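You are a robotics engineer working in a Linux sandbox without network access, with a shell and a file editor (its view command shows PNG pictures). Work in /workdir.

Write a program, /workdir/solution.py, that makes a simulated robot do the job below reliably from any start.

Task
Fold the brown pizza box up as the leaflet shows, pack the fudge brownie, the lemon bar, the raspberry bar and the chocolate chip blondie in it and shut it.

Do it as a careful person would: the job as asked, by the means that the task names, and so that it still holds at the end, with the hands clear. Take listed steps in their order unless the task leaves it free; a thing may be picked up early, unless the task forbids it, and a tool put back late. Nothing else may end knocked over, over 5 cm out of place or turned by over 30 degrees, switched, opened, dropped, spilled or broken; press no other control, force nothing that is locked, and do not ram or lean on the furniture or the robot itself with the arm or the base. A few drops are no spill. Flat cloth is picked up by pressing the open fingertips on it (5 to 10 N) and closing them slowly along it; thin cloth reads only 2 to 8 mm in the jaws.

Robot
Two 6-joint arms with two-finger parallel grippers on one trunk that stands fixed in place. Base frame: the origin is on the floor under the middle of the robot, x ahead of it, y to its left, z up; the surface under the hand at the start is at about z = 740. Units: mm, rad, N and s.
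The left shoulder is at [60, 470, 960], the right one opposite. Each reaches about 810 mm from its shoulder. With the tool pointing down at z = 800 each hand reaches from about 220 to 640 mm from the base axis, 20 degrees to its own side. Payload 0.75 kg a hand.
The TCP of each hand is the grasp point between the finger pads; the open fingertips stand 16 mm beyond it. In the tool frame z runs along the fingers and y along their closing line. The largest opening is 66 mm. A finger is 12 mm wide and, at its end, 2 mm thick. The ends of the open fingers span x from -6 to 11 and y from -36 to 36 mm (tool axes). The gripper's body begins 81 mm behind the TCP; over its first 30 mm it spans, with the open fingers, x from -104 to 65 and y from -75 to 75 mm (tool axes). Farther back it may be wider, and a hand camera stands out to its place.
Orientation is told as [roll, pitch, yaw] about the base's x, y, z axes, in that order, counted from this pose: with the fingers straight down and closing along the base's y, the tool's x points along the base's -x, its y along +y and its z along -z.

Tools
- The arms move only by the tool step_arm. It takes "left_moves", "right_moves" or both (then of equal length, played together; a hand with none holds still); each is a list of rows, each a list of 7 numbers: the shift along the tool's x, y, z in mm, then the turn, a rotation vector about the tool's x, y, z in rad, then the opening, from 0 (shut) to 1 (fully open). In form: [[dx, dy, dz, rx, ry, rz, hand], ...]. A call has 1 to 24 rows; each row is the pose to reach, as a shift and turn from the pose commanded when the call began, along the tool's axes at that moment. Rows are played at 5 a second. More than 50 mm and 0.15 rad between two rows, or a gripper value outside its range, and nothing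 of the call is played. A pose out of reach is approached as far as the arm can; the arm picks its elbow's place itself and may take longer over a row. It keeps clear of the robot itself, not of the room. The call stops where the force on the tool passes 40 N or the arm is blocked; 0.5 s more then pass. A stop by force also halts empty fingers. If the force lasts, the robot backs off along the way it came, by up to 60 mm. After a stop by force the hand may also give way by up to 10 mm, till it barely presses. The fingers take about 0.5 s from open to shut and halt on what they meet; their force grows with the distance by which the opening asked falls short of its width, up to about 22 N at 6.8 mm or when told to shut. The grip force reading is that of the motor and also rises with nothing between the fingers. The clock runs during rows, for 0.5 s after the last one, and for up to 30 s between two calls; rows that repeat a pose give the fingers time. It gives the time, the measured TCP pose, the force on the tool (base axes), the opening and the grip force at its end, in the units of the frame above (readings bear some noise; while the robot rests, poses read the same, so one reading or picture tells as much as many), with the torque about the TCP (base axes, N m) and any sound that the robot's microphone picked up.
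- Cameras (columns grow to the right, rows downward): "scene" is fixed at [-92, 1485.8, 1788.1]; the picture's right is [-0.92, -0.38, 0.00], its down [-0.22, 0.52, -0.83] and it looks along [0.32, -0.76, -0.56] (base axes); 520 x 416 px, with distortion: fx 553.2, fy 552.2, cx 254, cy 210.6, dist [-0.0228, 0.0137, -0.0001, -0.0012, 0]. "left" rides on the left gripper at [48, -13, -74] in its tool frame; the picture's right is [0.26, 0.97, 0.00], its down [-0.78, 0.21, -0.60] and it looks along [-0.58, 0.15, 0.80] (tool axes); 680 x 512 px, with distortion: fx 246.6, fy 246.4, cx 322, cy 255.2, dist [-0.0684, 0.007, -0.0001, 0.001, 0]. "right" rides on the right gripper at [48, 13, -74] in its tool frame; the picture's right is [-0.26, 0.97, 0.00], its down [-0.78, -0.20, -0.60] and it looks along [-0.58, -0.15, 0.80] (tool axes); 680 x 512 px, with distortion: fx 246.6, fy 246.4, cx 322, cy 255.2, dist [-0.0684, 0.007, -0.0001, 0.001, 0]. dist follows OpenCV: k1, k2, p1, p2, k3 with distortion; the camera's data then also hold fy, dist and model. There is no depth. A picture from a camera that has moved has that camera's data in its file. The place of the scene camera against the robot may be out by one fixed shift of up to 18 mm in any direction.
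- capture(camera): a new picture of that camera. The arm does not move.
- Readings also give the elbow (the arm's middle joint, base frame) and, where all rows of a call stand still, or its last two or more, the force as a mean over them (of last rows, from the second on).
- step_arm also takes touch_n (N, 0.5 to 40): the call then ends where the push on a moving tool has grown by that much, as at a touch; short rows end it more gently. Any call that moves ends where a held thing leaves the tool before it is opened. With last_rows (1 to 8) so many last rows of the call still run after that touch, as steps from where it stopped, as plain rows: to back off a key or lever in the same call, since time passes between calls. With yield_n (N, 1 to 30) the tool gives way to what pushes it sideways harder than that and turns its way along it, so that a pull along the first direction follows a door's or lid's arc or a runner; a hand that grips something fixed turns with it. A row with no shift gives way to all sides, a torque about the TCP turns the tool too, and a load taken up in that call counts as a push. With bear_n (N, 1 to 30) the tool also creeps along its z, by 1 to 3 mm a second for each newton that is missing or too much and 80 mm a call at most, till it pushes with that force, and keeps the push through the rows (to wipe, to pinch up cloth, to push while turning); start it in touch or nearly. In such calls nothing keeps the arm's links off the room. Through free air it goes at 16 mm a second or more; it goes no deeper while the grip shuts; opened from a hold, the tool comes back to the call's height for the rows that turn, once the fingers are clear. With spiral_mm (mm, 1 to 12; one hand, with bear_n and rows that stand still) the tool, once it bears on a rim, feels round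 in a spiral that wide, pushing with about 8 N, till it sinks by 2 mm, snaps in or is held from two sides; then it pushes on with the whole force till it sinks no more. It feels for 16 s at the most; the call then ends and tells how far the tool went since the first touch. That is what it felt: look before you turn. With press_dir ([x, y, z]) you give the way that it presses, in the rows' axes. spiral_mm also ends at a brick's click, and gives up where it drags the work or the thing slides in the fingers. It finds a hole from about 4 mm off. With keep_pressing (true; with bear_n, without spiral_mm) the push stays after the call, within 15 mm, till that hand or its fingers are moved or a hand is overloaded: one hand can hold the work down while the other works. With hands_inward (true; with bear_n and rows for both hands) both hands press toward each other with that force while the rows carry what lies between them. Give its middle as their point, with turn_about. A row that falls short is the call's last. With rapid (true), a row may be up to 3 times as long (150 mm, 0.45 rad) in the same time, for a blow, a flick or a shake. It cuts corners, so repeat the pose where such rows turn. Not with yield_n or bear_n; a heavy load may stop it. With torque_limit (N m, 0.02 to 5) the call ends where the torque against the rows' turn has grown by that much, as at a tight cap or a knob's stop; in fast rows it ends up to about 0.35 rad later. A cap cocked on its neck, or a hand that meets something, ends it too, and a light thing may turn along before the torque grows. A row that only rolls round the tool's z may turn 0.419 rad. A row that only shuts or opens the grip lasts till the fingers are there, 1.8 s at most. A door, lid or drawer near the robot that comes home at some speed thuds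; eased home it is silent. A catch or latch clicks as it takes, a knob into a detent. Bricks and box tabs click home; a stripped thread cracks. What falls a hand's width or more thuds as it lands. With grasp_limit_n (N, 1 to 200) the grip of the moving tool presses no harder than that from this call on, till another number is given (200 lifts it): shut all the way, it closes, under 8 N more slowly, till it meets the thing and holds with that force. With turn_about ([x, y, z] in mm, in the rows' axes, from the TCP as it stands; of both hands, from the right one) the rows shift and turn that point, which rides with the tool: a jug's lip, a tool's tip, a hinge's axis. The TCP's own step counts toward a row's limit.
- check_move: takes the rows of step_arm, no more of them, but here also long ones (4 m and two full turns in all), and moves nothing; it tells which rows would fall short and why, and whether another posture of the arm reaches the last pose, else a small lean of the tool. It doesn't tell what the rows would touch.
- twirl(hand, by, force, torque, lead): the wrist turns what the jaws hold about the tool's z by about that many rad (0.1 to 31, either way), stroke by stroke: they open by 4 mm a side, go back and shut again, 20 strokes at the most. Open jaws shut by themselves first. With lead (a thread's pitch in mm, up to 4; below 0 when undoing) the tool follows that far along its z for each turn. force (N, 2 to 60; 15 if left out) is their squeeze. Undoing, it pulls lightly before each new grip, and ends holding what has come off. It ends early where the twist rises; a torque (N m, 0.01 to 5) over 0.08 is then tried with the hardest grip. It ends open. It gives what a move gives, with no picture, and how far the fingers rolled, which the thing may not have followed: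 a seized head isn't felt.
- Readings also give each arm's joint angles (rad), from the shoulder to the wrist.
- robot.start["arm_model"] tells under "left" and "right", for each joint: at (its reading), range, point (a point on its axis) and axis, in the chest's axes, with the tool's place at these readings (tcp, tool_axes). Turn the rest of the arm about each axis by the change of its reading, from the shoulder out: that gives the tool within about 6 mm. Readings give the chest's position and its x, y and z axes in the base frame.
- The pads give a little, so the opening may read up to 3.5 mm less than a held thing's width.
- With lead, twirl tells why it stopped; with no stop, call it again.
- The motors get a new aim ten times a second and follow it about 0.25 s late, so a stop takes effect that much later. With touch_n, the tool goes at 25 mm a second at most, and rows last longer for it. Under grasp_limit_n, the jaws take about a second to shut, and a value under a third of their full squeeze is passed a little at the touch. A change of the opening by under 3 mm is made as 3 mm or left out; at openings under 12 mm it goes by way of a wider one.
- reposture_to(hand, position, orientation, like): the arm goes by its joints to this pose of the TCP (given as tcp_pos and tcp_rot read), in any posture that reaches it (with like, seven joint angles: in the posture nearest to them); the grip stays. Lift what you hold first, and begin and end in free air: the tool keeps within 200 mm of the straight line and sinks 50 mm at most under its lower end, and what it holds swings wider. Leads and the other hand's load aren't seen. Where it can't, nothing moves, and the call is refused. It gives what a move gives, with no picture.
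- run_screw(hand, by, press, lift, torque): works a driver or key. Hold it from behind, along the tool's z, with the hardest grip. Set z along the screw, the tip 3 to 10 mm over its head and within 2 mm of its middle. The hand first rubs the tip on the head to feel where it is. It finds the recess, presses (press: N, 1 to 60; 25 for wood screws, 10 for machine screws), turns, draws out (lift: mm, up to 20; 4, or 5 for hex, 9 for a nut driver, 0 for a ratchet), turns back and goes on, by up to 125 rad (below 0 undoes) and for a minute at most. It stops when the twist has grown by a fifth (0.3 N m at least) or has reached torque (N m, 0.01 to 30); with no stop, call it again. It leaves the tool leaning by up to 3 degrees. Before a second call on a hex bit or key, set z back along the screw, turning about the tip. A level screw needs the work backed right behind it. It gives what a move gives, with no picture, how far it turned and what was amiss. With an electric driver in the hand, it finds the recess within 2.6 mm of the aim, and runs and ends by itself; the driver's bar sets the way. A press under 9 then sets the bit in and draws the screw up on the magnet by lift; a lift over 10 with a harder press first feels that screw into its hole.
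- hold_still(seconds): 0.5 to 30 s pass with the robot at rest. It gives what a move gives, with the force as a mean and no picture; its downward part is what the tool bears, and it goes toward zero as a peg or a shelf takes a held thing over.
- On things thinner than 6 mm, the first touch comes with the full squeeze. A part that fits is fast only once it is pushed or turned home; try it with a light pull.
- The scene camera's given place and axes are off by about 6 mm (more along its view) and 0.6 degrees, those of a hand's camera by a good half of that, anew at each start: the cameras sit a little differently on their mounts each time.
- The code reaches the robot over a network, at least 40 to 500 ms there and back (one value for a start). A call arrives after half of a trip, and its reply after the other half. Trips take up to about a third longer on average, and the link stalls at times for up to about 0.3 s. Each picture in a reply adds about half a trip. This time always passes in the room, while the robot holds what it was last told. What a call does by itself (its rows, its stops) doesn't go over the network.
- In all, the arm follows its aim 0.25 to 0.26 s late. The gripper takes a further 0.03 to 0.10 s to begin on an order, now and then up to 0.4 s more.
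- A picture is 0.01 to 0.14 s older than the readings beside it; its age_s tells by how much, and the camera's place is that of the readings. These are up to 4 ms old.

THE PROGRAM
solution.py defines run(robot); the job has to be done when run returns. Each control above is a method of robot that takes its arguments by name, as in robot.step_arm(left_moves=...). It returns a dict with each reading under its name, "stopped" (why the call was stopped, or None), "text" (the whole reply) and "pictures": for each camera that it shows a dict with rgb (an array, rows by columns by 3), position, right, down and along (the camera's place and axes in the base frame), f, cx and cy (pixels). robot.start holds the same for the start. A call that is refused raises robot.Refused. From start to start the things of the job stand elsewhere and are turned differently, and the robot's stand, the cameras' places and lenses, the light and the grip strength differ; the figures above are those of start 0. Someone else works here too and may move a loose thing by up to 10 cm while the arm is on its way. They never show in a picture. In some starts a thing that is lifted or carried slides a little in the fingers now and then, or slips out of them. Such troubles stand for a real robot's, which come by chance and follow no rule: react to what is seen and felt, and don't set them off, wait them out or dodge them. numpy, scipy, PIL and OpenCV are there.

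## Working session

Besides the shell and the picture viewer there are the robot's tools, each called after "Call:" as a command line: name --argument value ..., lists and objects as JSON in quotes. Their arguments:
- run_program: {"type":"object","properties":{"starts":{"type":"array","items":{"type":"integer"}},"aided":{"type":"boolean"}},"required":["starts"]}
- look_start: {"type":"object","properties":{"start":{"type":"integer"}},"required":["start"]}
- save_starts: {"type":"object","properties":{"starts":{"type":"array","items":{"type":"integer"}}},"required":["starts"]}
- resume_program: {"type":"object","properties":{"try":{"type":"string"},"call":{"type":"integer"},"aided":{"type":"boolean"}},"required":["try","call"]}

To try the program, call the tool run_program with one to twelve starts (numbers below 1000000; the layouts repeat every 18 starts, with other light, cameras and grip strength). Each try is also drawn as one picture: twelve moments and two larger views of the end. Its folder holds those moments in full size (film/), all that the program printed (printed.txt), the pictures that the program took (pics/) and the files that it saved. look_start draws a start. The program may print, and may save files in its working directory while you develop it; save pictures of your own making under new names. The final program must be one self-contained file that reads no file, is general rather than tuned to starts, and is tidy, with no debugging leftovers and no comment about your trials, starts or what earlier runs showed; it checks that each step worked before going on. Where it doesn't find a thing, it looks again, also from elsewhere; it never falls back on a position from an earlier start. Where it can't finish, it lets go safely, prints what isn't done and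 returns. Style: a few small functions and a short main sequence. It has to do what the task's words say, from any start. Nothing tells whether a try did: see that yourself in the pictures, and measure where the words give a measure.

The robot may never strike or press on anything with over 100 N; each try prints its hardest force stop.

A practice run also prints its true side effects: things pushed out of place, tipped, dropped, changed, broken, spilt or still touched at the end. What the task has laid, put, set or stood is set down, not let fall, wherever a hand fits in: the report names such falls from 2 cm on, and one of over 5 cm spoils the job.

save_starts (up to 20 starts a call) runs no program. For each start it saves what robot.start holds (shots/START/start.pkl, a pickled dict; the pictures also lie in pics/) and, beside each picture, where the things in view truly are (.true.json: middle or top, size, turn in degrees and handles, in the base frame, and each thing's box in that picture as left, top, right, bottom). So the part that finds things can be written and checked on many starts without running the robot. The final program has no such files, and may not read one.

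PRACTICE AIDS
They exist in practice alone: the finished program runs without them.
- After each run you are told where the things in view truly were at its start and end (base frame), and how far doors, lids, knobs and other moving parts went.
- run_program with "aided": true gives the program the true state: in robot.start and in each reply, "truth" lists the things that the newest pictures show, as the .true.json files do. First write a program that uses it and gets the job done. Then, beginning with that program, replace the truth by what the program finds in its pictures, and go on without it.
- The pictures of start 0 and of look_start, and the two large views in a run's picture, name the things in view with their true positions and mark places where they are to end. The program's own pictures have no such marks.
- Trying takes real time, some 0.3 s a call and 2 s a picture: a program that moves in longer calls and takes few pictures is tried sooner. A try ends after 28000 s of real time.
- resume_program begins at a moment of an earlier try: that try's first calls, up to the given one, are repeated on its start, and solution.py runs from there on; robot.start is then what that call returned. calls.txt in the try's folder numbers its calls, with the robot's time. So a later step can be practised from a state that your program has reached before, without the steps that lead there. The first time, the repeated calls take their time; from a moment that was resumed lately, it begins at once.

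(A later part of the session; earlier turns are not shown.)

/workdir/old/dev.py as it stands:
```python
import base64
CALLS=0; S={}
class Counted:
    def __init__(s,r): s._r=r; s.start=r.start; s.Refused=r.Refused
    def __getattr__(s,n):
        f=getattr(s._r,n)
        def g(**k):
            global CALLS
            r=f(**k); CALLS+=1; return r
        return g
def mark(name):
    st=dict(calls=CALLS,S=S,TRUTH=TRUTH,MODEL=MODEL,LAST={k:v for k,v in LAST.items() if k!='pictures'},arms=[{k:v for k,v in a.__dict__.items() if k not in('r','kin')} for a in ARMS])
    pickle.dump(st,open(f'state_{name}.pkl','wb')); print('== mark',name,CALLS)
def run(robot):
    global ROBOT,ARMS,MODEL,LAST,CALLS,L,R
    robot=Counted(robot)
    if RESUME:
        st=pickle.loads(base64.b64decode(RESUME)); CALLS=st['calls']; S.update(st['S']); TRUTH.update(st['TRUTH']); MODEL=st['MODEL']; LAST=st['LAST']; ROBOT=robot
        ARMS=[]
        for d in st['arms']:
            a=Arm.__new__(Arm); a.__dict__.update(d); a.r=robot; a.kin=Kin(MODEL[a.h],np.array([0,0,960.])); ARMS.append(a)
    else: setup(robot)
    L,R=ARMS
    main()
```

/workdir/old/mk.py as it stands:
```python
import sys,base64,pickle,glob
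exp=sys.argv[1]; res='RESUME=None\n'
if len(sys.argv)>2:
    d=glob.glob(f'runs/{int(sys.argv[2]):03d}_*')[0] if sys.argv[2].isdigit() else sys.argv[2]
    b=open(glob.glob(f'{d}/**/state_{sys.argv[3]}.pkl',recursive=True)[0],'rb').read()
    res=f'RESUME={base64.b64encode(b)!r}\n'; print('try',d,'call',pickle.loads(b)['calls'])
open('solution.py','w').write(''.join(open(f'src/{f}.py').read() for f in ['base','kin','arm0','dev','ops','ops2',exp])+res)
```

```bash
cd /workdir && ls -la . src old && wc -l src/*.py old/*.py && cat mk.py
```

```text
.:
total 120
drwxr-xr-x  9 agent agent  4096 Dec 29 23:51 .
drwxr-xr-x 22 root  root   4096 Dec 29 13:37 ..
-rw-r--r--  1 agent agent   553 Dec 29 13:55 last.py
-rw-r--r--  1 agent agent   842 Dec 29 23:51 mk.py
-rw-r--r--  1 agent agent  1119 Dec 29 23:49 offv.py
drwxr-xr-x  2 agent agent  4096 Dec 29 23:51 old
drwxr-xr-x  2 agent agent  4096 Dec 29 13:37 pics
drwxr-xr-x 91 agent agent  4096 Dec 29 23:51 runs
drwxr-xr-x 20 agent agent  4096 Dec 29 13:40 shots
-rw-r--r--  1 agent agent 43365 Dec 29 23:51 solution.py
drwxr-xr-x  2 agent agent  4096 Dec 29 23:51 src
drwxr-xr-x  3 agent agent  4096 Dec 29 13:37 start0
-rw-r--r--  1 agent agent  1325 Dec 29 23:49 t19.py
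-rw-r--r--  1 agent agent  1600 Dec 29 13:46 tools.py
-rw-r--r--  1 agent agent  1373 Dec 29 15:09 top.py
drwxr-xr-x  2 agent agent  4096 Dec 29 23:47 v

old:
total 180
drwxr-xr-x 2 agent agent  4096 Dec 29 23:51 .
drwxr-xr-x 9 agent agent  4096 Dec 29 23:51 ..
-rw-r--r-- 1 agent agent  4355 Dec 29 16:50 arm0.py
-rw-r--r-- 1 agent agent  1030 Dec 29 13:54 base.py
-rw-r--r-- 1 agent agent  3078 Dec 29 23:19 c1.py
-rw-r--r-- 1 agent agent  1026 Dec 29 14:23 dev.py
-rw-r--r-- 1 agent agent  1135 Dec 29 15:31 e1.py
-rw-r--r-- 1 agent agent   214 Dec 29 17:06 e2.py
-rw-r--r-- 1 agent agent  2152 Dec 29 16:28 e3.py
-rw-r--r-- 1 agent agent  1217 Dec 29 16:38 e4.py
-rw-r--r-- 1 agent agent  1828 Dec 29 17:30 e5.py
-rw-r--r-- 1 agent agent    81 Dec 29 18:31 e6.py
-rw-r--r-- 1 agent agent  2413 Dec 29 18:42 e7.py
-rw-r--r-- 1 agent agent   838 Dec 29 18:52 e8.py
-rw-r--r-- 1 agent agent    26 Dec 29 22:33 e9.py
-rw-r--r-- 1 agent agent  1780 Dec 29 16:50 kin.py
-rw-r--r-- 1 agent agent   486 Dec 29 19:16 mk.py
-rw-r--r-- 1 agent agent   218 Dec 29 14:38 off.py
-rw-r--r-- 1 agent agent  9370 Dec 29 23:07 ops.py
-rw-r--r-- 1 agent agent 13750 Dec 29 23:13 ops2.py
-rw-r--r-- 1 agent agent  1510 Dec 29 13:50 t1.py
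-rw-r--r-- 1 agent agent  2583 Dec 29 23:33 t10.py
-rw-r--r-- 1 agent agent  1530 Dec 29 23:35 t11.py
-rw-r--r-- 1 agent agent   991 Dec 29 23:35 t12.py
-rw-r--r-- 1 agent agent  1259 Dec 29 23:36 t13.py
-rw-r--r-- 1 agent agent   725 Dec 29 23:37 t14.py
-rw-r--r-- 1 agent agent  1276 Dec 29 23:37 t15.py
-rw-r--r-- 1 agent agent   852 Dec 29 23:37 t16.py
-rw-r--r-- 1 agent agent  2664 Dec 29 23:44 t17.py
-rw-r--r-- 1 agent agent   611 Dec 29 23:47 t18.py
-rw-r--r-- 1 agent agent  3824 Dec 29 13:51 t2.py
-rw-r--r-- 1 agent agent  1763 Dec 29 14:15 t3.py
-rw-r--r-- 1 agent agent  1762 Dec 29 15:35 t4.py
-rw-r--r-- 1 agent agent   432 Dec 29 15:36 t5.py
-rw-r--r-- 1 agent agent  1162 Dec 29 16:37 t6.py
-rw-r--r-- 1 agent agent   666 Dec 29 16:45 t7.py
-rw-r--r-- 1 agent agent  1900 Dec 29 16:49 t8.py
-rw-r--r-- 1 agent agent  1074 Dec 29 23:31 t9.py
-rw-r--r-- 1 agent agent  1363 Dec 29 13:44 x0.py

src:
total 72
drwxr-xr-x 2 agent agent 4096 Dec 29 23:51 .
drwxr-xr-x 9 agent agent 4096 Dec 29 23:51 ..
-rw-r--r-- 1 agent agent 9515 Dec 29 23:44 arm.py
-rw-r--r-- 1 agent agent 4695 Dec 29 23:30 blank.py
-rw-r--r-- 1 agent agent 5852 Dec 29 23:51 box.py
-rw-r--r-- 1 agent agent 3510 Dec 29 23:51 dev.py
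-rw-r--r-- 1 agent agent  273 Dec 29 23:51 e1.py
-rw-r--r-- 1 agent agent 2025 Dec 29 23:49 geo.py
-rw-r--r-- 1 agent agent 9279 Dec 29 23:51 hands.py
-rw-r--r-- 1 agent agent 3074 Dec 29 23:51 survey.py
-rw-r--r-- 1 agent agent 5130 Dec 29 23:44 view.py
   200 src/arm.py
    91 src/blank.py
   115 src/box.py
    55 src/dev.py
     5 src/e1.py
    88 src/geo.py
   216 src/hands.py
    57 src/survey.py
    87 src/view.py
    77 old/arm0.py
    22 old/base.py
    36 old/c1.py
    24 old/dev.py
    19 old/e1.py
     4 old/e2.py
    29 old/e3.py
    23 old/e4.py
    21 old/e5.py
     2 old/e6.py
    38 old/e7.py
    13 old/e8.py
     2 old/e9.py
    35 old/kin.py
     7 old/mk.py
     3 old/off.py
   151 old/ops.py
   197 old/ops2.py
    28 old/t1.py
    37 old/t10.py
    26 old/t11.py
    16 old/t12.py
    22 old/t13.py
     8 old/t14.py
    21 old/t15.py
    14 old/t16.py
    40 old/t17.py
    11 old/t18.py
    59 old/t2.py
    26 old/t3.py
    30 old/t4.py
     7 old/t5.py
    17 old/t6.py
     7 old/t7.py
    34 old/t8.py
    16 old/t9.py
    26 old/x0.py
  2062 total
import sys,base64,pickle,glob,os
PARTS=['geo','blank','view','arm','box','survey','room','hands','front','lid','bars','job']
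src=''.join(open(f'src/{f}.py').read() for f in PARTS if os.path.exists(f'src/{f}.py'))
if sys.argv[1]=='final':
    open('solution.py','w').write(open('src/head.py').read()+''.join(l for l in src.splitlines(True) if not l.rstrip().endswith('#D')).rstrip()+'\n'); sys.exit()
res='RESUME=None\n'
if len(sys.argv)>2:
    d=glob.glob(f'runs/{int(sys.argv[2]):03d}_*')[0] if sys.argv[2].isdigit() else glob.glob('runs/'+sys.argv[2]+'*')[0]
    b=open(glob.glob(f'{d}/**/state_{sys.argv[3]}.pkl',recursive=True)[0],'rb').read()
    res=f'RESUME={base64.b64encode(b)!r}\n'; print('try',d,'call',pickle.loads(b)['calls'])
open('solution.py','w').write(src+open('src/dev.py').read()+open(f'src/{sys.argv[1]}.py').read()+res)
```

```bash
cd /workdir && cat src/geo.py src/blank.py src/view.py
```

```text
import cv2
import numpy as np
from numpy.linalg import inv, norm
from scipy.ndimage import map_coordinates
from scipy.optimize import least_squares
from scipy.spatial.transform import Rotation as Rot

# ---------------------------------------------------------------- geometry (mm and degrees)
X, Y, Z = np.eye(3)
DOWN = np.diag([-1., 1, -1])
TIP = 16.0


def sin(degrees):
    return np.sin(np.radians(degrees))


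def cos(degrees):
    return np.cos(np.radians(degrees))


def unit(v):
    v = np.asarray(v, float)
    return v / norm(v, axis=-1, keepdims=True)


def heading(v):
    return np.degrees(np.arctan2(v[1], v[0]))


def pose(p=(0, 0, 0), R=np.eye(3)):
    T = np.eye(4)
    T[:3, :3], T[:3, 3] = R, p
    return T


def turn(axis, degrees):
    return Rot.from_rotvec(np.radians(degrees) * unit(axis)).as_matrix()


def rotvec(R):
    return Rot.from_matrix(R).as_rotvec()


def nudged(v):
    """The pose of a small shift (mm) and turn (degrees)."""
    return pose(v[:3], Rot.from_rotvec(np.radians(v[3:])).as_matrix())


def axes(z, y):
    z = unit(z)
    y = unit(y - z * (z @ y))
    return np.c_[np.cross(y, z), y, z]


def at(p, R, local=(0, 0, TIP)):
    """The pose with these axes whose point `local` lies at p."""
    return pose(np.array(p, float) - R @ local, R)


def between(A, B, t):
    swing = Rot.from_rotvec(rotvec(A[:3, :3].T @ B[:3, :3]) * t).as_matrix()
    return pose(A[:3, 3] + (B[:3, 3] - A[:3, 3]) * t, A[:3, :3] @ swing)


def xf(T, points):
    return np.asarray(points, float) @ T[:3, :3].T + T[:3, 3]


def nearest_rotation(M):
    u, _, vt = np.linalg.svd(M)
    return u @ vt


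def offset(T):
    """The shift (mm) and turn (degrees) of a pose."""
    return np.r_[T[:3, 3], np.degrees(rotvec(T[:3, :3]))]


def leaning(tilt, toward, spin=0):
    """Tool axes with the fingers tilted toward a heading; with no spin the camera is underneath."""
    return turn(Z, toward) @ turn(Y, -tilt) @ turn(Z, spin) @ DOWN


class Trouble(Exception):
    """A step could not be done."""


# ---------------------------------------------------------------- the blank
# Its own frame: x toward the right wall, y toward the lid, z up from the table.
CARD = 2.7


def panel_list():
    """(name, parent, outline laid flat); outlines run anticlockwise and begin with their crease."""
    def mirrored(points, sx, sy=1):
        points = np.array(points, float) * [sx, sy]
        return points if sx * sy > 0 else np.roll(points[::-1], 2, 0)

    def strip(y0, half0, y1, half1):
        return np.sign(y1 - y0) * np.array([(-half0, 0), (half0, 0), (half1, 0), (-half1, 0)]) \
            + np.outer([y0, y0, y1, y1], [0, 1])

    wall = [(91.4, 93.3), (91.4, -93.3), (144.5, -93.3), (144.5, 93.3)]
    ear = [(94.8, 93.3), (142.7, 93.3), (142.7, 134), (133, 153.8), (94.8, 153.8)]
    wing = [(85.6, 326.6), (85.6, 156.6), (95.6, 157.8), (107.8, 167.8), (121, 185.6), (130.8, 205), (130.8, 305.6)]
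    tab = [(66.5, -208.6), (33, -208.6), (34, -211.3), (65.5, -211.3)]
    panels = [('floor', None, strip(-96.5, 91.4, 96.7, 91.4)),
              ('front', 'floor', strip(-96.5, 93, -149.7, 93)),
              ('top', 'front', strip(-149.7, 91, -156.3, 90)),
              ('inner', 'top', strip(-156.3, 88.9, -208.6, 85.3)),
              ('back', 'floor', strip(96.7, 91.4, 149.7, 91.4)),
              ('lid', 'back', strip(149.7, 85.6, 331.8, 85.6)),
              ('flap', 'lid', strip(331.8, 82, 377.6, 70))]
    for side, sx in (('left', -1), ('right', 1)):
        panels += [(side, 'floor', mirrored(wall, sx)),
                   (side + ' front ear', side, mirrored(ear, sx, -1)),
                   (side + ' back ear', side, mirrored(ear, sx)),
                   (side + ' wing', 'lid', mirrored(wing, sx)),
                   (side + ' tab', 'inner', mirrored(tab, sx))]
    return panels


class Blank:
    """The panels as a tree of hinges, with points along their edges and on their faces."""

    def __init__(self):
        self.names, parents, self.outlines = zip(*panel_list())
        count = len(self.names)
        self.parent = [self.names.index(p) if p else -1 for p in parents]
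        self.hinge = np.array([[*o[0], CARD / 2] for o in self.outlines])
        self.axis = np.array([unit([*(o[1] - o[0]), 0]) for o in self.outlines])
        self.moves = np.eye(count, dtype=bool)
        for i in range(1, count):
            self.moves[:, i] |= self.moves[:, self.parent[i]]
        self.sides = np.zeros((count, 3, 7))
        edges = []
        for i, outline in enumerate(self.outlines):
            for k, (a, b) in enumerate(zip(outline, np.roll(outline, -1, 0))):
                along, steps = unit(b - a), int(norm(b - a) / 6)
                out = np.array([along[1], -along[0]])
                self.sides[i, :, k] = [*out, -out @ a]
                edges += [(i, *(a + (b - a) * (j + 0.5) / steps), CARD / 2, *out, 0) for j in range(steps)]
        edges = np.array(edges)
        self.owner, self.point, self.out = edges[:, 0].astype(int), edges[:, 1:4], edges[:, 4:]
        beside = self.flat_panel(self.point + 0.5 * self.out)
        self.crease = np.where(beside < 0, -1, np.maximum(beside, self.owner))
        grid = np.mgrid[-140:141:14, -203:378:14, 0:1].reshape(3, -1).T + CARD / 2 * Z
        owner = self.flat_panel(grid)
        self.face, self.face_owner = grid[owner >= 0], owner[owner >= 0]

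    def within(self, xy):
        """Whether points (panel, point, 2) lie within their panel's outline."""
        return (xy @ self.sides[:, :2] + self.sides[:, 2:]).max(2) <= 0

    def flat_panel(self, points):
        inside = self.within(points[None, :, :2])
        return np.where(inside.any(0), inside.argmax(0), -1)

    def frames(self, base, angles):
        """Where each panel is, for the floor's pose and the creases' angles (degrees)."""
        turns = Rot.from_rotvec(self.axis * np.radians(angles)[:, None]).as_matrix()
        frames = [base]
        for i in range(1, len(self.names)):
            frames.append(frames[self.parent[i]] @ pose(self.hinge[i] - turns[i] @ self.hinge[i], turns[i]))
        return np.array(frames)

    def hits(self, frames, eye, points):
        """How far along each ray from the eye (1 at its point) it meets each panel; inf where it misses."""
        origin = (eye - frames[:, None, :3, 3]) @ frames[:, :3, :3]
        rays = (points - eye) @ frames[:, :3, :3]
        far = (CARD / 2 - origin[..., 2]) / (rays[..., 2] + 1e-9)
        return np.where(self.within(origin[..., :2] + far[..., None] * rays[..., :2]) & (far > 0), far, np.inf)


def placed(frames, owner, points, shift=1):
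    return np.einsum('nij,nj->ni', frames[owner, :3, :3], points) + shift * frames[owner, :3, 3]


# ---------------------------------------------------------------- pictures
BLANK = Blank()
FINGERS = [np.array([(-2, -0.42), (-0.27, -0.35), (-0.26, -0.2), (-0.73, 0.75), (-1.3, 1.5), (-2, 1.5)]),
           np.array([(0.33, -0.2), (1.05, 0.13), (2, 0.2), (2, 1.5), (0.7, 1.5), (0.35, 0.8), (0.22, -0.08)])]


def camera_pose(picture):
    return pose(picture['position'], nearest_rotation(np.c_[picture['right'], picture['down'], picture['along']]))


class View:
    """One picture, freed of its distortion, as maps of what matters for finding card."""

    def __init__(self, picture, camera):
        self.camera = camera
        self.K = np.array([[picture['f'], 0, picture['cx']], [0, picture['f'], picture['cy']], [0, 0, 1.]])
        lens = self.K + np.diag([0, picture['fy'] - picture['f'], 0])
        self.rgb = cv2.undistort(picture['rgb'].astype(np.float32), lens, np.array(picture['dist']), None, self.K)
        self.T = camera_pose(picture)
        pale = (self.rgb.min(2) > 0.72 * self.rgb.max(2)) & (self.rgb[..., 1] > 110)
        self.rgb /= np.median(self.rgb[pale], 0)
        logs = np.log(cv2.GaussianBlur(self.rgb, (0, 0), 0.8) + 0.04)
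        self.warm, self.grey, self.blue = logs[..., 0] - logs[..., 2], logs[..., 1], self.rgb[..., 2]
        hue = (logs[..., 0] - logs[..., 1]) / np.maximum(self.warm, 0.05)
        self.card = np.clip((self.warm - 0.2) / 0.2, 0, 1) * (abs(hue - 0.38) < 0.2)
        hidden = cv2.morphologyEx((self.rgb.max(2) < 0.22).astype(np.uint8), cv2.MORPH_OPEN, np.ones((7, 7)))
        for outline in FINGERS if camera != 'scene' else []:
            corners = outline * [1 if camera == 'left' else -1, 1] * self.K[0, 0] + self.K[:2, 2]
            cv2.fillPoly(hidden, [corners.astype(np.int32)], 1)
        self.clear = 1. - cv2.dilate(hidden, np.ones((7, 7)), borderValue=1)

    def pixels(self, points):
        seen = (points - self.T[:3, 3]) @ self.T[:3, :3]
        return seen[..., :2] / np.maximum(seen[..., 2:], 1) * self.K[0, 0] + self.K[:2, 2]

    def rays(self, pixels):
        flat = (pixels - self.K[:2, 2]) / self.K[0, 0]
        return flat @ self.T[:3, :2].T + self.T[:3, 2]

    @staticmethod
    def read(image, pixels):
        return map_coordinates(image, [pixels[..., 1], pixels[..., 0]], order=1)

    def edges(self, frames, angles, chosen):
        """Of the chosen edge points those in sight: (index, place, pixel, outward normal, against the table?)."""
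        index = np.flatnonzero(chosen)
        owner, eye = BLANK.owner[index], self.T[:3, 3]
        point, out = placed(frames, owner, BLANK.point[index]), placed(frames, owner, BLANK.out[index], 0)
        face, crease = frames[owner, :3, 2], BLANK.crease[index]
        side = unit(np.cross(np.cross(face, out), point - eye))
        side *= np.where((side * out).sum(1) < 0, -1, 1)[:, None]
        pixel = self.pixels(point)
        normal = unit(side @ self.T[:3, :2])
        rim = point + CARD / 2 * np.where(crease[:, None] < 0, np.sign((side * face).sum(1))[:, None] * face, side)
        beyond = eye + self.rays(self.pixels(rim) + 3 * normal)
        outline = np.isinf(BLANK.hits(frames, eye, beyond).min(0))
        covered = (1 - BLANK.hits(frames, eye, point).min(0)) * norm(point - eye, axis=1) > 5
        keep = ~covered & (self.read(self.clear, pixel) > 0.99) & (outline | (crease < 0) | (abs(angles[crease]) > 30))
        point = np.where(outline[:, None], rim, point)[keep]
        return index[keep], point, self.pixels(point), normal[keep], outline[keep]

    def strength(self, pixel, normal, outline, reach):
        """How much it looks like the edge (0 to 1) at each half pixel along each normal."""
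        steps = np.arange(-reach - 3, reach + 3.1, 0.5)
        along = np.array([-2.5, 0, 2.5])[:, None, None, None] * (normal @ [[0, 1], [-1, 0]])[:, None]
        line = pixel[:, None] + steps[:, None] * normal[:, None]
        blue, grey = (self.read(image, line + along).mean(0) for image in (self.blue, self.grey))
        warm, clear = self.read(self.warm, line), self.read(self.clear, line)

        def rise(values, half):
            return values[:, 6 + half:values.shape[1] - 6 + half] - values[:, 6 - half:values.shape[1] - 6 - half]

        against = rise(blue, 2).clip(0) / 0.25 * np.clip(-rise(warm, 5) / 0.25, 0, 1)
        shade = sum(abs(rise(np.roll(grey, k, 1), 2)) for k in (-3, -1, 1, 3)) / 4 / 0.12
        value = np.where(outline[:, None], against, shade) * clear[:, 6:-6]
        return steps[6:-6], value / (1 + value)

    def matches(self, frames, angles, chosen, reach):
        """Edge points in sight with the offset (pixels) of the edge found near each, and its strength."""
        index, point, pixel, normal, outline = self.edges(frames, angles, chosen)
        steps, value = self.strength(pixel, normal, outline, reach)
        best = (value * (1 - 0.4 * (steps / reach) ** 2)).argmax(1)
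        top = value[np.arange(len(best)), best]
        peak = (value - 0.75 * top[:, None]).clip(0) * (abs(steps - steps[best, None]) < 2.2)
        return index, point, normal, outline, peak @ steps / (peak.sum(1) + 1e-9), top
```

```bash
cd /workdir && cat src/arm.py src/box.py
```

```text
# ---------------------------------------------------------------- the arms
JOINTS = [0, 1, 3, 4, 5, 6]
# Likely size of an arm's errors: base (6), joint zeros (6), link lengths (15), camera mount (6).
ARM_ERROR = np.r_[[3.8] * 3, [0.33] * 3, 0.45, 0.35, 0.25, 1.5, 1.6, 1.9, [0.4] * 15, [2.8] * 3, [0.25] * 3]


class Chain:
    """An arm's kinematics, with given errors."""

    def __init__(self, model, chest, error=np.zeros(33)):
        base = pose(chest) @ nudged(error[:6])
        shifts = np.cumsum(np.r_[0, 0, 0, error[12:27]].reshape(6, 3), 0)
        self.axis = unit(np.array(model['axis'])[JOINTS]) @ base[:3, :3].T
        self.point = xf(base, np.array(model['point'])[JOINTS] + shifts)
        self.zero = np.array(model['at'])[JOINTS] - np.radians(error[6:12])
        self.limits = np.array(model['range'])[JOINTS].T
        self.home = base @ pose(model['tcp'] + shifts[-1], nearest_rotation(np.array(model['tool_axes']).T))
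        self.camera_error = nudged(error[27:])

    def links(self, q):
        """The tool's pose, and each joint's axis with a point on it."""
        turns = Rot.from_rotvec(self.axis * (q - self.zero)[:, None]).as_matrix()
        R, t, lines = np.eye(3), np.zeros(3), []
        for axis, point, turned in zip(self.axis, self.point, turns):
            lines.append((R @ axis, R @ point + t))
            t, R = t + R @ (point - turned @ point), R @ turned
        return (pose(t, R) @ self.home, *np.swapaxes(lines, 0, 1))

    def tool(self, q):
        return self.links(q)[0]

    def torques(self, q, force, point):
        """Joint torques (N m) to hold the arm up, and to exert a force at a point of the tool."""
        T, axis, on = self.links(q)
        masses = [(on[2], 2), (on[4], 5), (xf(T, -120 * Z), 6)]
        weight = sum((axis * np.cross(p - on, -9.81 * Z)).sum(1) * (np.arange(6) < n) for p, n in masses)
        return weight / 1000, (axis * np.cross(xf(T, point) - on, force)).sum(1) / 1000

    def solve(self, T, q):
        """The joint angles for a pose, starting from q; None if it is out of reach."""
        for _ in range(40):
            now, axis, on = self.links(q)
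            miss = np.r_[T[:3, 3] - now[:3, 3], 200 * rotvec(T[:3, :3] @ now[:3, :3].T)]
            if norm(miss) < 0.02:
                break
            J = np.c_[np.cross(axis, now[:3, 3] - on), 200 * axis].T
            step = np.linalg.solve(J.T @ J + 4 * np.eye(6), J.T @ miss)
            q = np.clip(q + step * min(1, 0.4 / abs(step).max()), *self.limits)
        return q if norm(miss) < 0.5 else None


class Arm:
    """Moves one hand to true poses, leading the command by what friction, weight and load take."""

    def __init__(self, robot, hand):
        self.robot, self.hand, self.other = robot, hand, None
        self.model = robot.start['arm_model'][hand], robot.start['chest position']
        self.told = self.true = Chain(*self.model)
        self.mount = inv(self.told.home) @ camera_pose(robot.start['pictures'][hand])
        self.note(robot.start)
        self.q, self.lean, self.opening = self.q_read, np.zeros(6), self.gap
        self.force_asked, self.force_point, self.force_trim = np.zeros(3), np.zeros(3), 0
        self.command = self.aim()

    def note(self, reply):
        def read(name):
            return np.array(reply[f'{self.hand}_{name}'])

        self.reading = pose(read('tcp_pos'), Rot.from_euler('xyz', read('tcp_rot')).as_matrix() @ DOWN)
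        joints = read('joint angles')[JOINTS]
        solved = self.told.solve(self.reading, joints)
        self.q_read = joints if solved is None else solved
        self.force, self.moment, self.gap = read('contact_force'), read('moment'), float(read('finger_gap'))

    @property
    def T(self):
        return self.true.tool(self.q)

    def away(self, point):
        """The heading from the shoulder to a point."""
        return heading(point - self.true.point[1])

    def aim(self):
        weight, load = self.told.torques(self.q, self.force_asked, self.force_point)
        friction = [3, 7.7, 5, 3.3, 4.5, 3.5] + abs(weight - load) * [0, 1.1, 0.7, 0, 0, 0]
        lead = [0, -2.2, -0.6, 0, 0, 0] - weight * [0, 2, 1.1, 10, 5.7, 0] + load * [5, 5.6, 3, 11, 7, 30]
        return self.told.tool(self.q + (lead + self.lean * friction) / 1000)

    def line(self, T, opening=None, step=20):
        """A straight path from where the hand is, as (pose, opening in mm) for each row."""
        start, opening = self.T, self.opening if opening is None else opening
        move = offset(inv(start) @ T)
        rows = int(max(norm(move[:3]) / step, norm(move[3:]) / 7)) + 1
        return [(between(start, T, (i + 1) / rows), opening) for i in range(rows)]

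    def commands(self, path):
        joints = [self.q]
        for T, _ in path:
            joints.append(self.true.solve(T, joints[-1]))
            if joints[-1] is None:
                raise Trouble(f'the {self.hand} hand cannot reach {T[:3, 3].round()}')
        commands, last = [], self.command
        for q, (_, opening) in zip(joints[1:], path):
            self.lean, self.q, self.opening = np.clip(self.lean + (q - self.q) / 0.002, -1, 1), q, opening
            aim = self.aim()
            move = offset(inv(last) @ aim)
            rows = int(max(norm(move[:3]) / 48, norm(move[3:]) / 8.3)) + 1
            commands += [(between(last, aim, (i + 1) / rows), opening) for i in range(rows)]
            last = aim
        return commands

    def rows(self, commands):
        moves = [(inv(self.command) @ T, opening) for T, opening in commands]
        self.command = commands[-1][0]
        return [np.r_[T[:3, 3], rotvec(T[:3, :3]), np.clip(opening / 66, 0, 1)].tolist() for T, opening in moves]

    def follow(self, path, **options):
        return play({self: path}, **options)

    def go(self, T, opening=None, step=20, rest=0, **options):
        path = self.line(T, opening, step)
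        return self.follow(path + path[-1:] * rest, **options)

    def load(self, force=(0, 0, 0), point=(0, 0, TIP)):
        """From the next move on, exert this force at this point of the tool."""
        self.force_asked, self.force_point = np.array(force, float), point
        self.force_trim *= any(force)

    def press(self, path, force, point=(0, 0, TIP), **options):
        """Follow a path while pushing; the downward push is trimmed by what is felt."""
        self.load(force + self.force_trim * Z, point)
        reply = self.follow(path, **options)
        if not reply['stopped']:
            self.force_trim += np.clip(0.7 * (force[2] + self.force[2]), -5, 5)
        return reply

    def posture(self, T):
        """The joint angles with the least twisted wrist for a pose; None if it is out of reach."""
        seeds = [np.array([np.radians(self.away(T[:3, 3])), 0.5, 1, roll, bend, -roll])
                 for roll in (0, -1.2, 1.2) for bend in (0.8, -0.6)]
        found = [q for q in (self.true.solve(T, seed) for seed in [self.q] + seeds) if q is not None]
        return min(found, key=lambda q: abs(q[3]) + abs(q[5]) + 0.1 * abs(q - self.q).sum(), default=None)

    def travel(self, T):
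        """Go by the joints through free air; this also puts the robot's aim in step with ours."""
        q = self.posture(T)
        if q is None:
            raise Trouble(f'the {self.hand} hand cannot reach {T[:3, 3].round()}')
        self.load()
        self.lean, self.q = np.clip(self.lean + (q - self.q) / 0.002, -1, 1), q
        self.command = self.aim()
        angles = Rot.from_matrix(self.command[:3, :3] @ DOWN).as_euler('xyz')
        reply = self.robot.reposture_to(hand=self.hand, position=self.command[:3, 3].tolist(),
                                        orientation=angles.tolist(), like=np.insert(q, 2, 0).tolist())
        take_in([self], reply)

    def rise(self, height=75, opening=None):
        self.load()
        self.go(pose(height * Z) @ self.T, opening, step=14)

    def view(self):
        """A picture from this hand, placed by the arm's true kinematics."""
        view = View(self.robot.capture(camera=self.hand)['pictures'][self.hand], self.hand)
        told = pose(self.reading[:3, 3], view.T[:3, :3] @ self.mount[:3, :3].T)
        q = self.told.solve(told, self.q_read)
        view.q = self.q_read if q is None else q
        view.T = self.camera(self.true, view.q)
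        return view

    def camera(self, chain, q):
        return chain.tool(q) @ self.mount @ chain.camera_error


def take_in(moved, reply):
    """Note a reply's readings; a stop leaves both arms aiming at where they are."""
    for arm in (moved[0], moved[0].other):
        arm.note(reply)
        if reply['stopped']:
            arm.lean, arm.command = np.zeros(6), arm.reading
            arm.q = arm.q_read if arm in moved else arm.q
        elif f'{arm.hand} hand out of reach' in reply['text']:
            arm.q = arm.q_read
            arm.command = arm.aim()
    extras(reply)  #D


def play(paths, **options):
    """Play the arms' paths together, up to a stop."""
    commands = {arm: arm.commands(path) for arm, path in paths.items()}
    count = max(map(len, commands.values()))
    for first in range(0, count, 24):
        rows = {f'{arm.hand}_moves': arm.rows((list_ + list_[-1:] * count)[first:min(first + 24, count)])
                for arm, list_ in commands.items()}
        reply = next(iter(paths)).robot.step_arm(**rows, **options)
        take_in(list(paths), reply)
        if reply['stopped']:
            break
    return reply


# ---------------------------------------------------------------- finding the box
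TABLE = 740.0
EVERY_EDGE = np.ones(len(BLANK.owner), bool)


def on_table(x, y, yaw):
    return pose([x, y, TABLE], turn(Z, yaw))


def slide_to_fit(views, base, angles, span, swing):
    """Shift and turn the box on the table till card is where it should be and table is round it."""
    frames = BLANK.frames(base, angles)
    card = placed(frames, BLANK.face_owner, BLANK.face)
    around = xf(base, np.mgrid[-200:201:20, -270:440:20, 0:1].reshape(3, -1).T)
    tests = []
    for view in views:
        bare = around[np.isinf(BLANK.hits(frames, view.T[:3, 3], around).min(0))]
        tests.append((view, cv2.GaussianBlur((view.card - 0.5) * view.clear, (0, 0), 2.5),
                      xf(inv(base), np.r_[card, bare]), np.r_[np.ones(len(card)), -np.ones(len(bare))]))

    def score(B):
        return sum(view.read(image, view.pixels(xf(B, points))) @ signs for view, image, points, signs in tests)

    count = 4 if span > 60 else 2
    step = np.array([span, span, swing]) / count
    while step[0] > 2.5:
        moves = np.mgrid[(slice(-count, count + 1),) * 3].reshape(3, -1).T * step
        base = max((base @ pose([x, y, 0], turn(Z, yaw)) for x, y, yaw in moves), key=score)
        step, count = step / 2, 2 if step[0] > 12 else 1
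    return base


def fit_edges(views, base, angles, expected, spread, slack, reaches, chosen=EVERY_EDGE):
    """Refine the box's pose and creases on its edges; also how sure that is, and what share of them is found."""
    start, prior = base, 1 / np.r_[slack, spread] ** 2
    for reach in reaches:
        frames = BLANK.frames(base, angles)
        pivots = np.r_[[base[:3, 3]] * 3, placed(frames, np.arange(len(angles)), BLANK.hinge)]
        pins = np.radians(np.r_[base[:3, :3].T, placed(frames, np.arange(len(angles)), BLANK.axis, 0)])
        found = []
        for view in views:
            index, point, normal, outline, miss, strength = view.matches(frames, angles, chosen, reach)
            slope = np.stack([((view.pixels(point + 0.1 * e) - view.pixels(point)) * normal).sum(1) * 10
                              for e in (X, Y, Z)], 1)
            turning = np.einsum('nkj,nj->nk', np.cross(pins, point[:, None] - pivots), slope)
            turning[:, 3:] *= BLANK.moves[:, BLANK.owner[index]].T
            found.append((np.c_[slope @ base[:3, :3], turning], miss, strength > 0.3, outline))
        J, miss, good, outline = map(np.concatenate, zip(*found))
        noise, change = np.where(outline, 1.15, 2.8), np.zeros(len(prior))
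        for _ in range(3):
            weight = good / noise ** 2 / (1 + ((miss - J @ change) / (noise * (0.2 * reach + 0.3))) ** 2)
            sureness = J.T * weight @ J + np.diag(prior)
            pull = np.r_[offset(inv(base) @ start), expected - angles] * prior
            change = np.linalg.solve(sureness, J.T @ (weight * miss) + pull)
        base, angles = base @ nudged(change[:6]), angles + change[6:]
    return base, angles, sureness, (good & outline & (abs(miss) < 1.2)).sum() / max(outline.sum(), 80)


def scan_crease(views, base, angles, k, expected, spread):
    """The angle of crease k at which the panels that it carries best match the pictures."""
    edges, faces = BLANK.moves[k, BLANK.owner], BLANK.moves[k, BLANK.face_owner]

    def score(angle):
        tried = np.where(np.arange(len(angles)) == k, angle, angles)
        frames = BLANK.frames(base, tried)
        total = -2 * ((angle - expected) / spread) ** 2
        for view in views:
            _, _, pixel, normal, outline = view.edges(frames, tried, edges)
            total += (view.strength(pixel, normal, outline, 2)[1].max(1) - 0.36) @ (1 + outline)
            pixel = view.pixels(placed(frames, BLANK.face_owner[faces], BLANK.face[faces]))
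            total -= 0.5 * view.read(view.clear, pixel) @ (view.read(view.warm, pixel) < 0.2)
        return total

    lowest = -30 if 'ear' in BLANK.names[k] else -3
    return max(np.arange(max(expected - 2.5 * spread, lowest), min(expected + 2.5 * spread, 130), 2.5), key=score)


class Box:
    """What is known of the box: the pose of its floor and the angle of each crease."""

    def __init__(self):
        self.base = on_table(430, 220, 0)
        self.angles, self.spread = np.zeros(len(BLANK.names)), np.full(len(BLANK.names), 0.2)

    def __getitem__(self, name):
        return self.angles[BLANK.names.index(name)]

    @property
    def yaw(self):
        return heading(self.base[:3, 0])

    def point(self, *local):
        return xf(self.base, local)

    def expect(self, name, angle=None, spread=8):
        k = BLANK.names.index(name)
        self.angles[k], self.spread[k] = self.angles[k] if angle is None else angle, spread

    def locate(self, views, span, swing):
        """Update from pictures if the box is found in them, this near to where it was."""
        self.before = self.base, self.angles.copy(), self.spread.copy()  #D
        slack, open_ = [30, 30, 0.6, 0.15, 0.15, 10], np.flatnonzero(self.spread > 6)
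        base = slide_to_fit(views, on_table(*self.base[:2, 3], self.yaw), self.angles, span, swing)
        settled = ~BLANK.moves[open_].any(0)[BLANK.owner]
        base, angles, _, _ = fit_edges(views, base, self.angles, self.angles, self.spread, slack, (10, 5, 3), settled)
        for k in [*open_, *open_[:-1]]:
            angles[k] = scan_crease(views, base, angles, k, self.angles[k], self.spread[k])
        base, angles, sureness, share = fit_edges(views, base, angles, self.angles, self.spread, slack, (5, 3, 2, 2))
        self.share = share  #D
        if share > 0.55:
            bent = np.where(self.spread > 0.3, 3, 0)
            self.base, self.angles, self.spread = base, angles, np.hypot(np.sqrt(np.diag(inv(sureness)))[6:], bent)
        return share > 0.55
```

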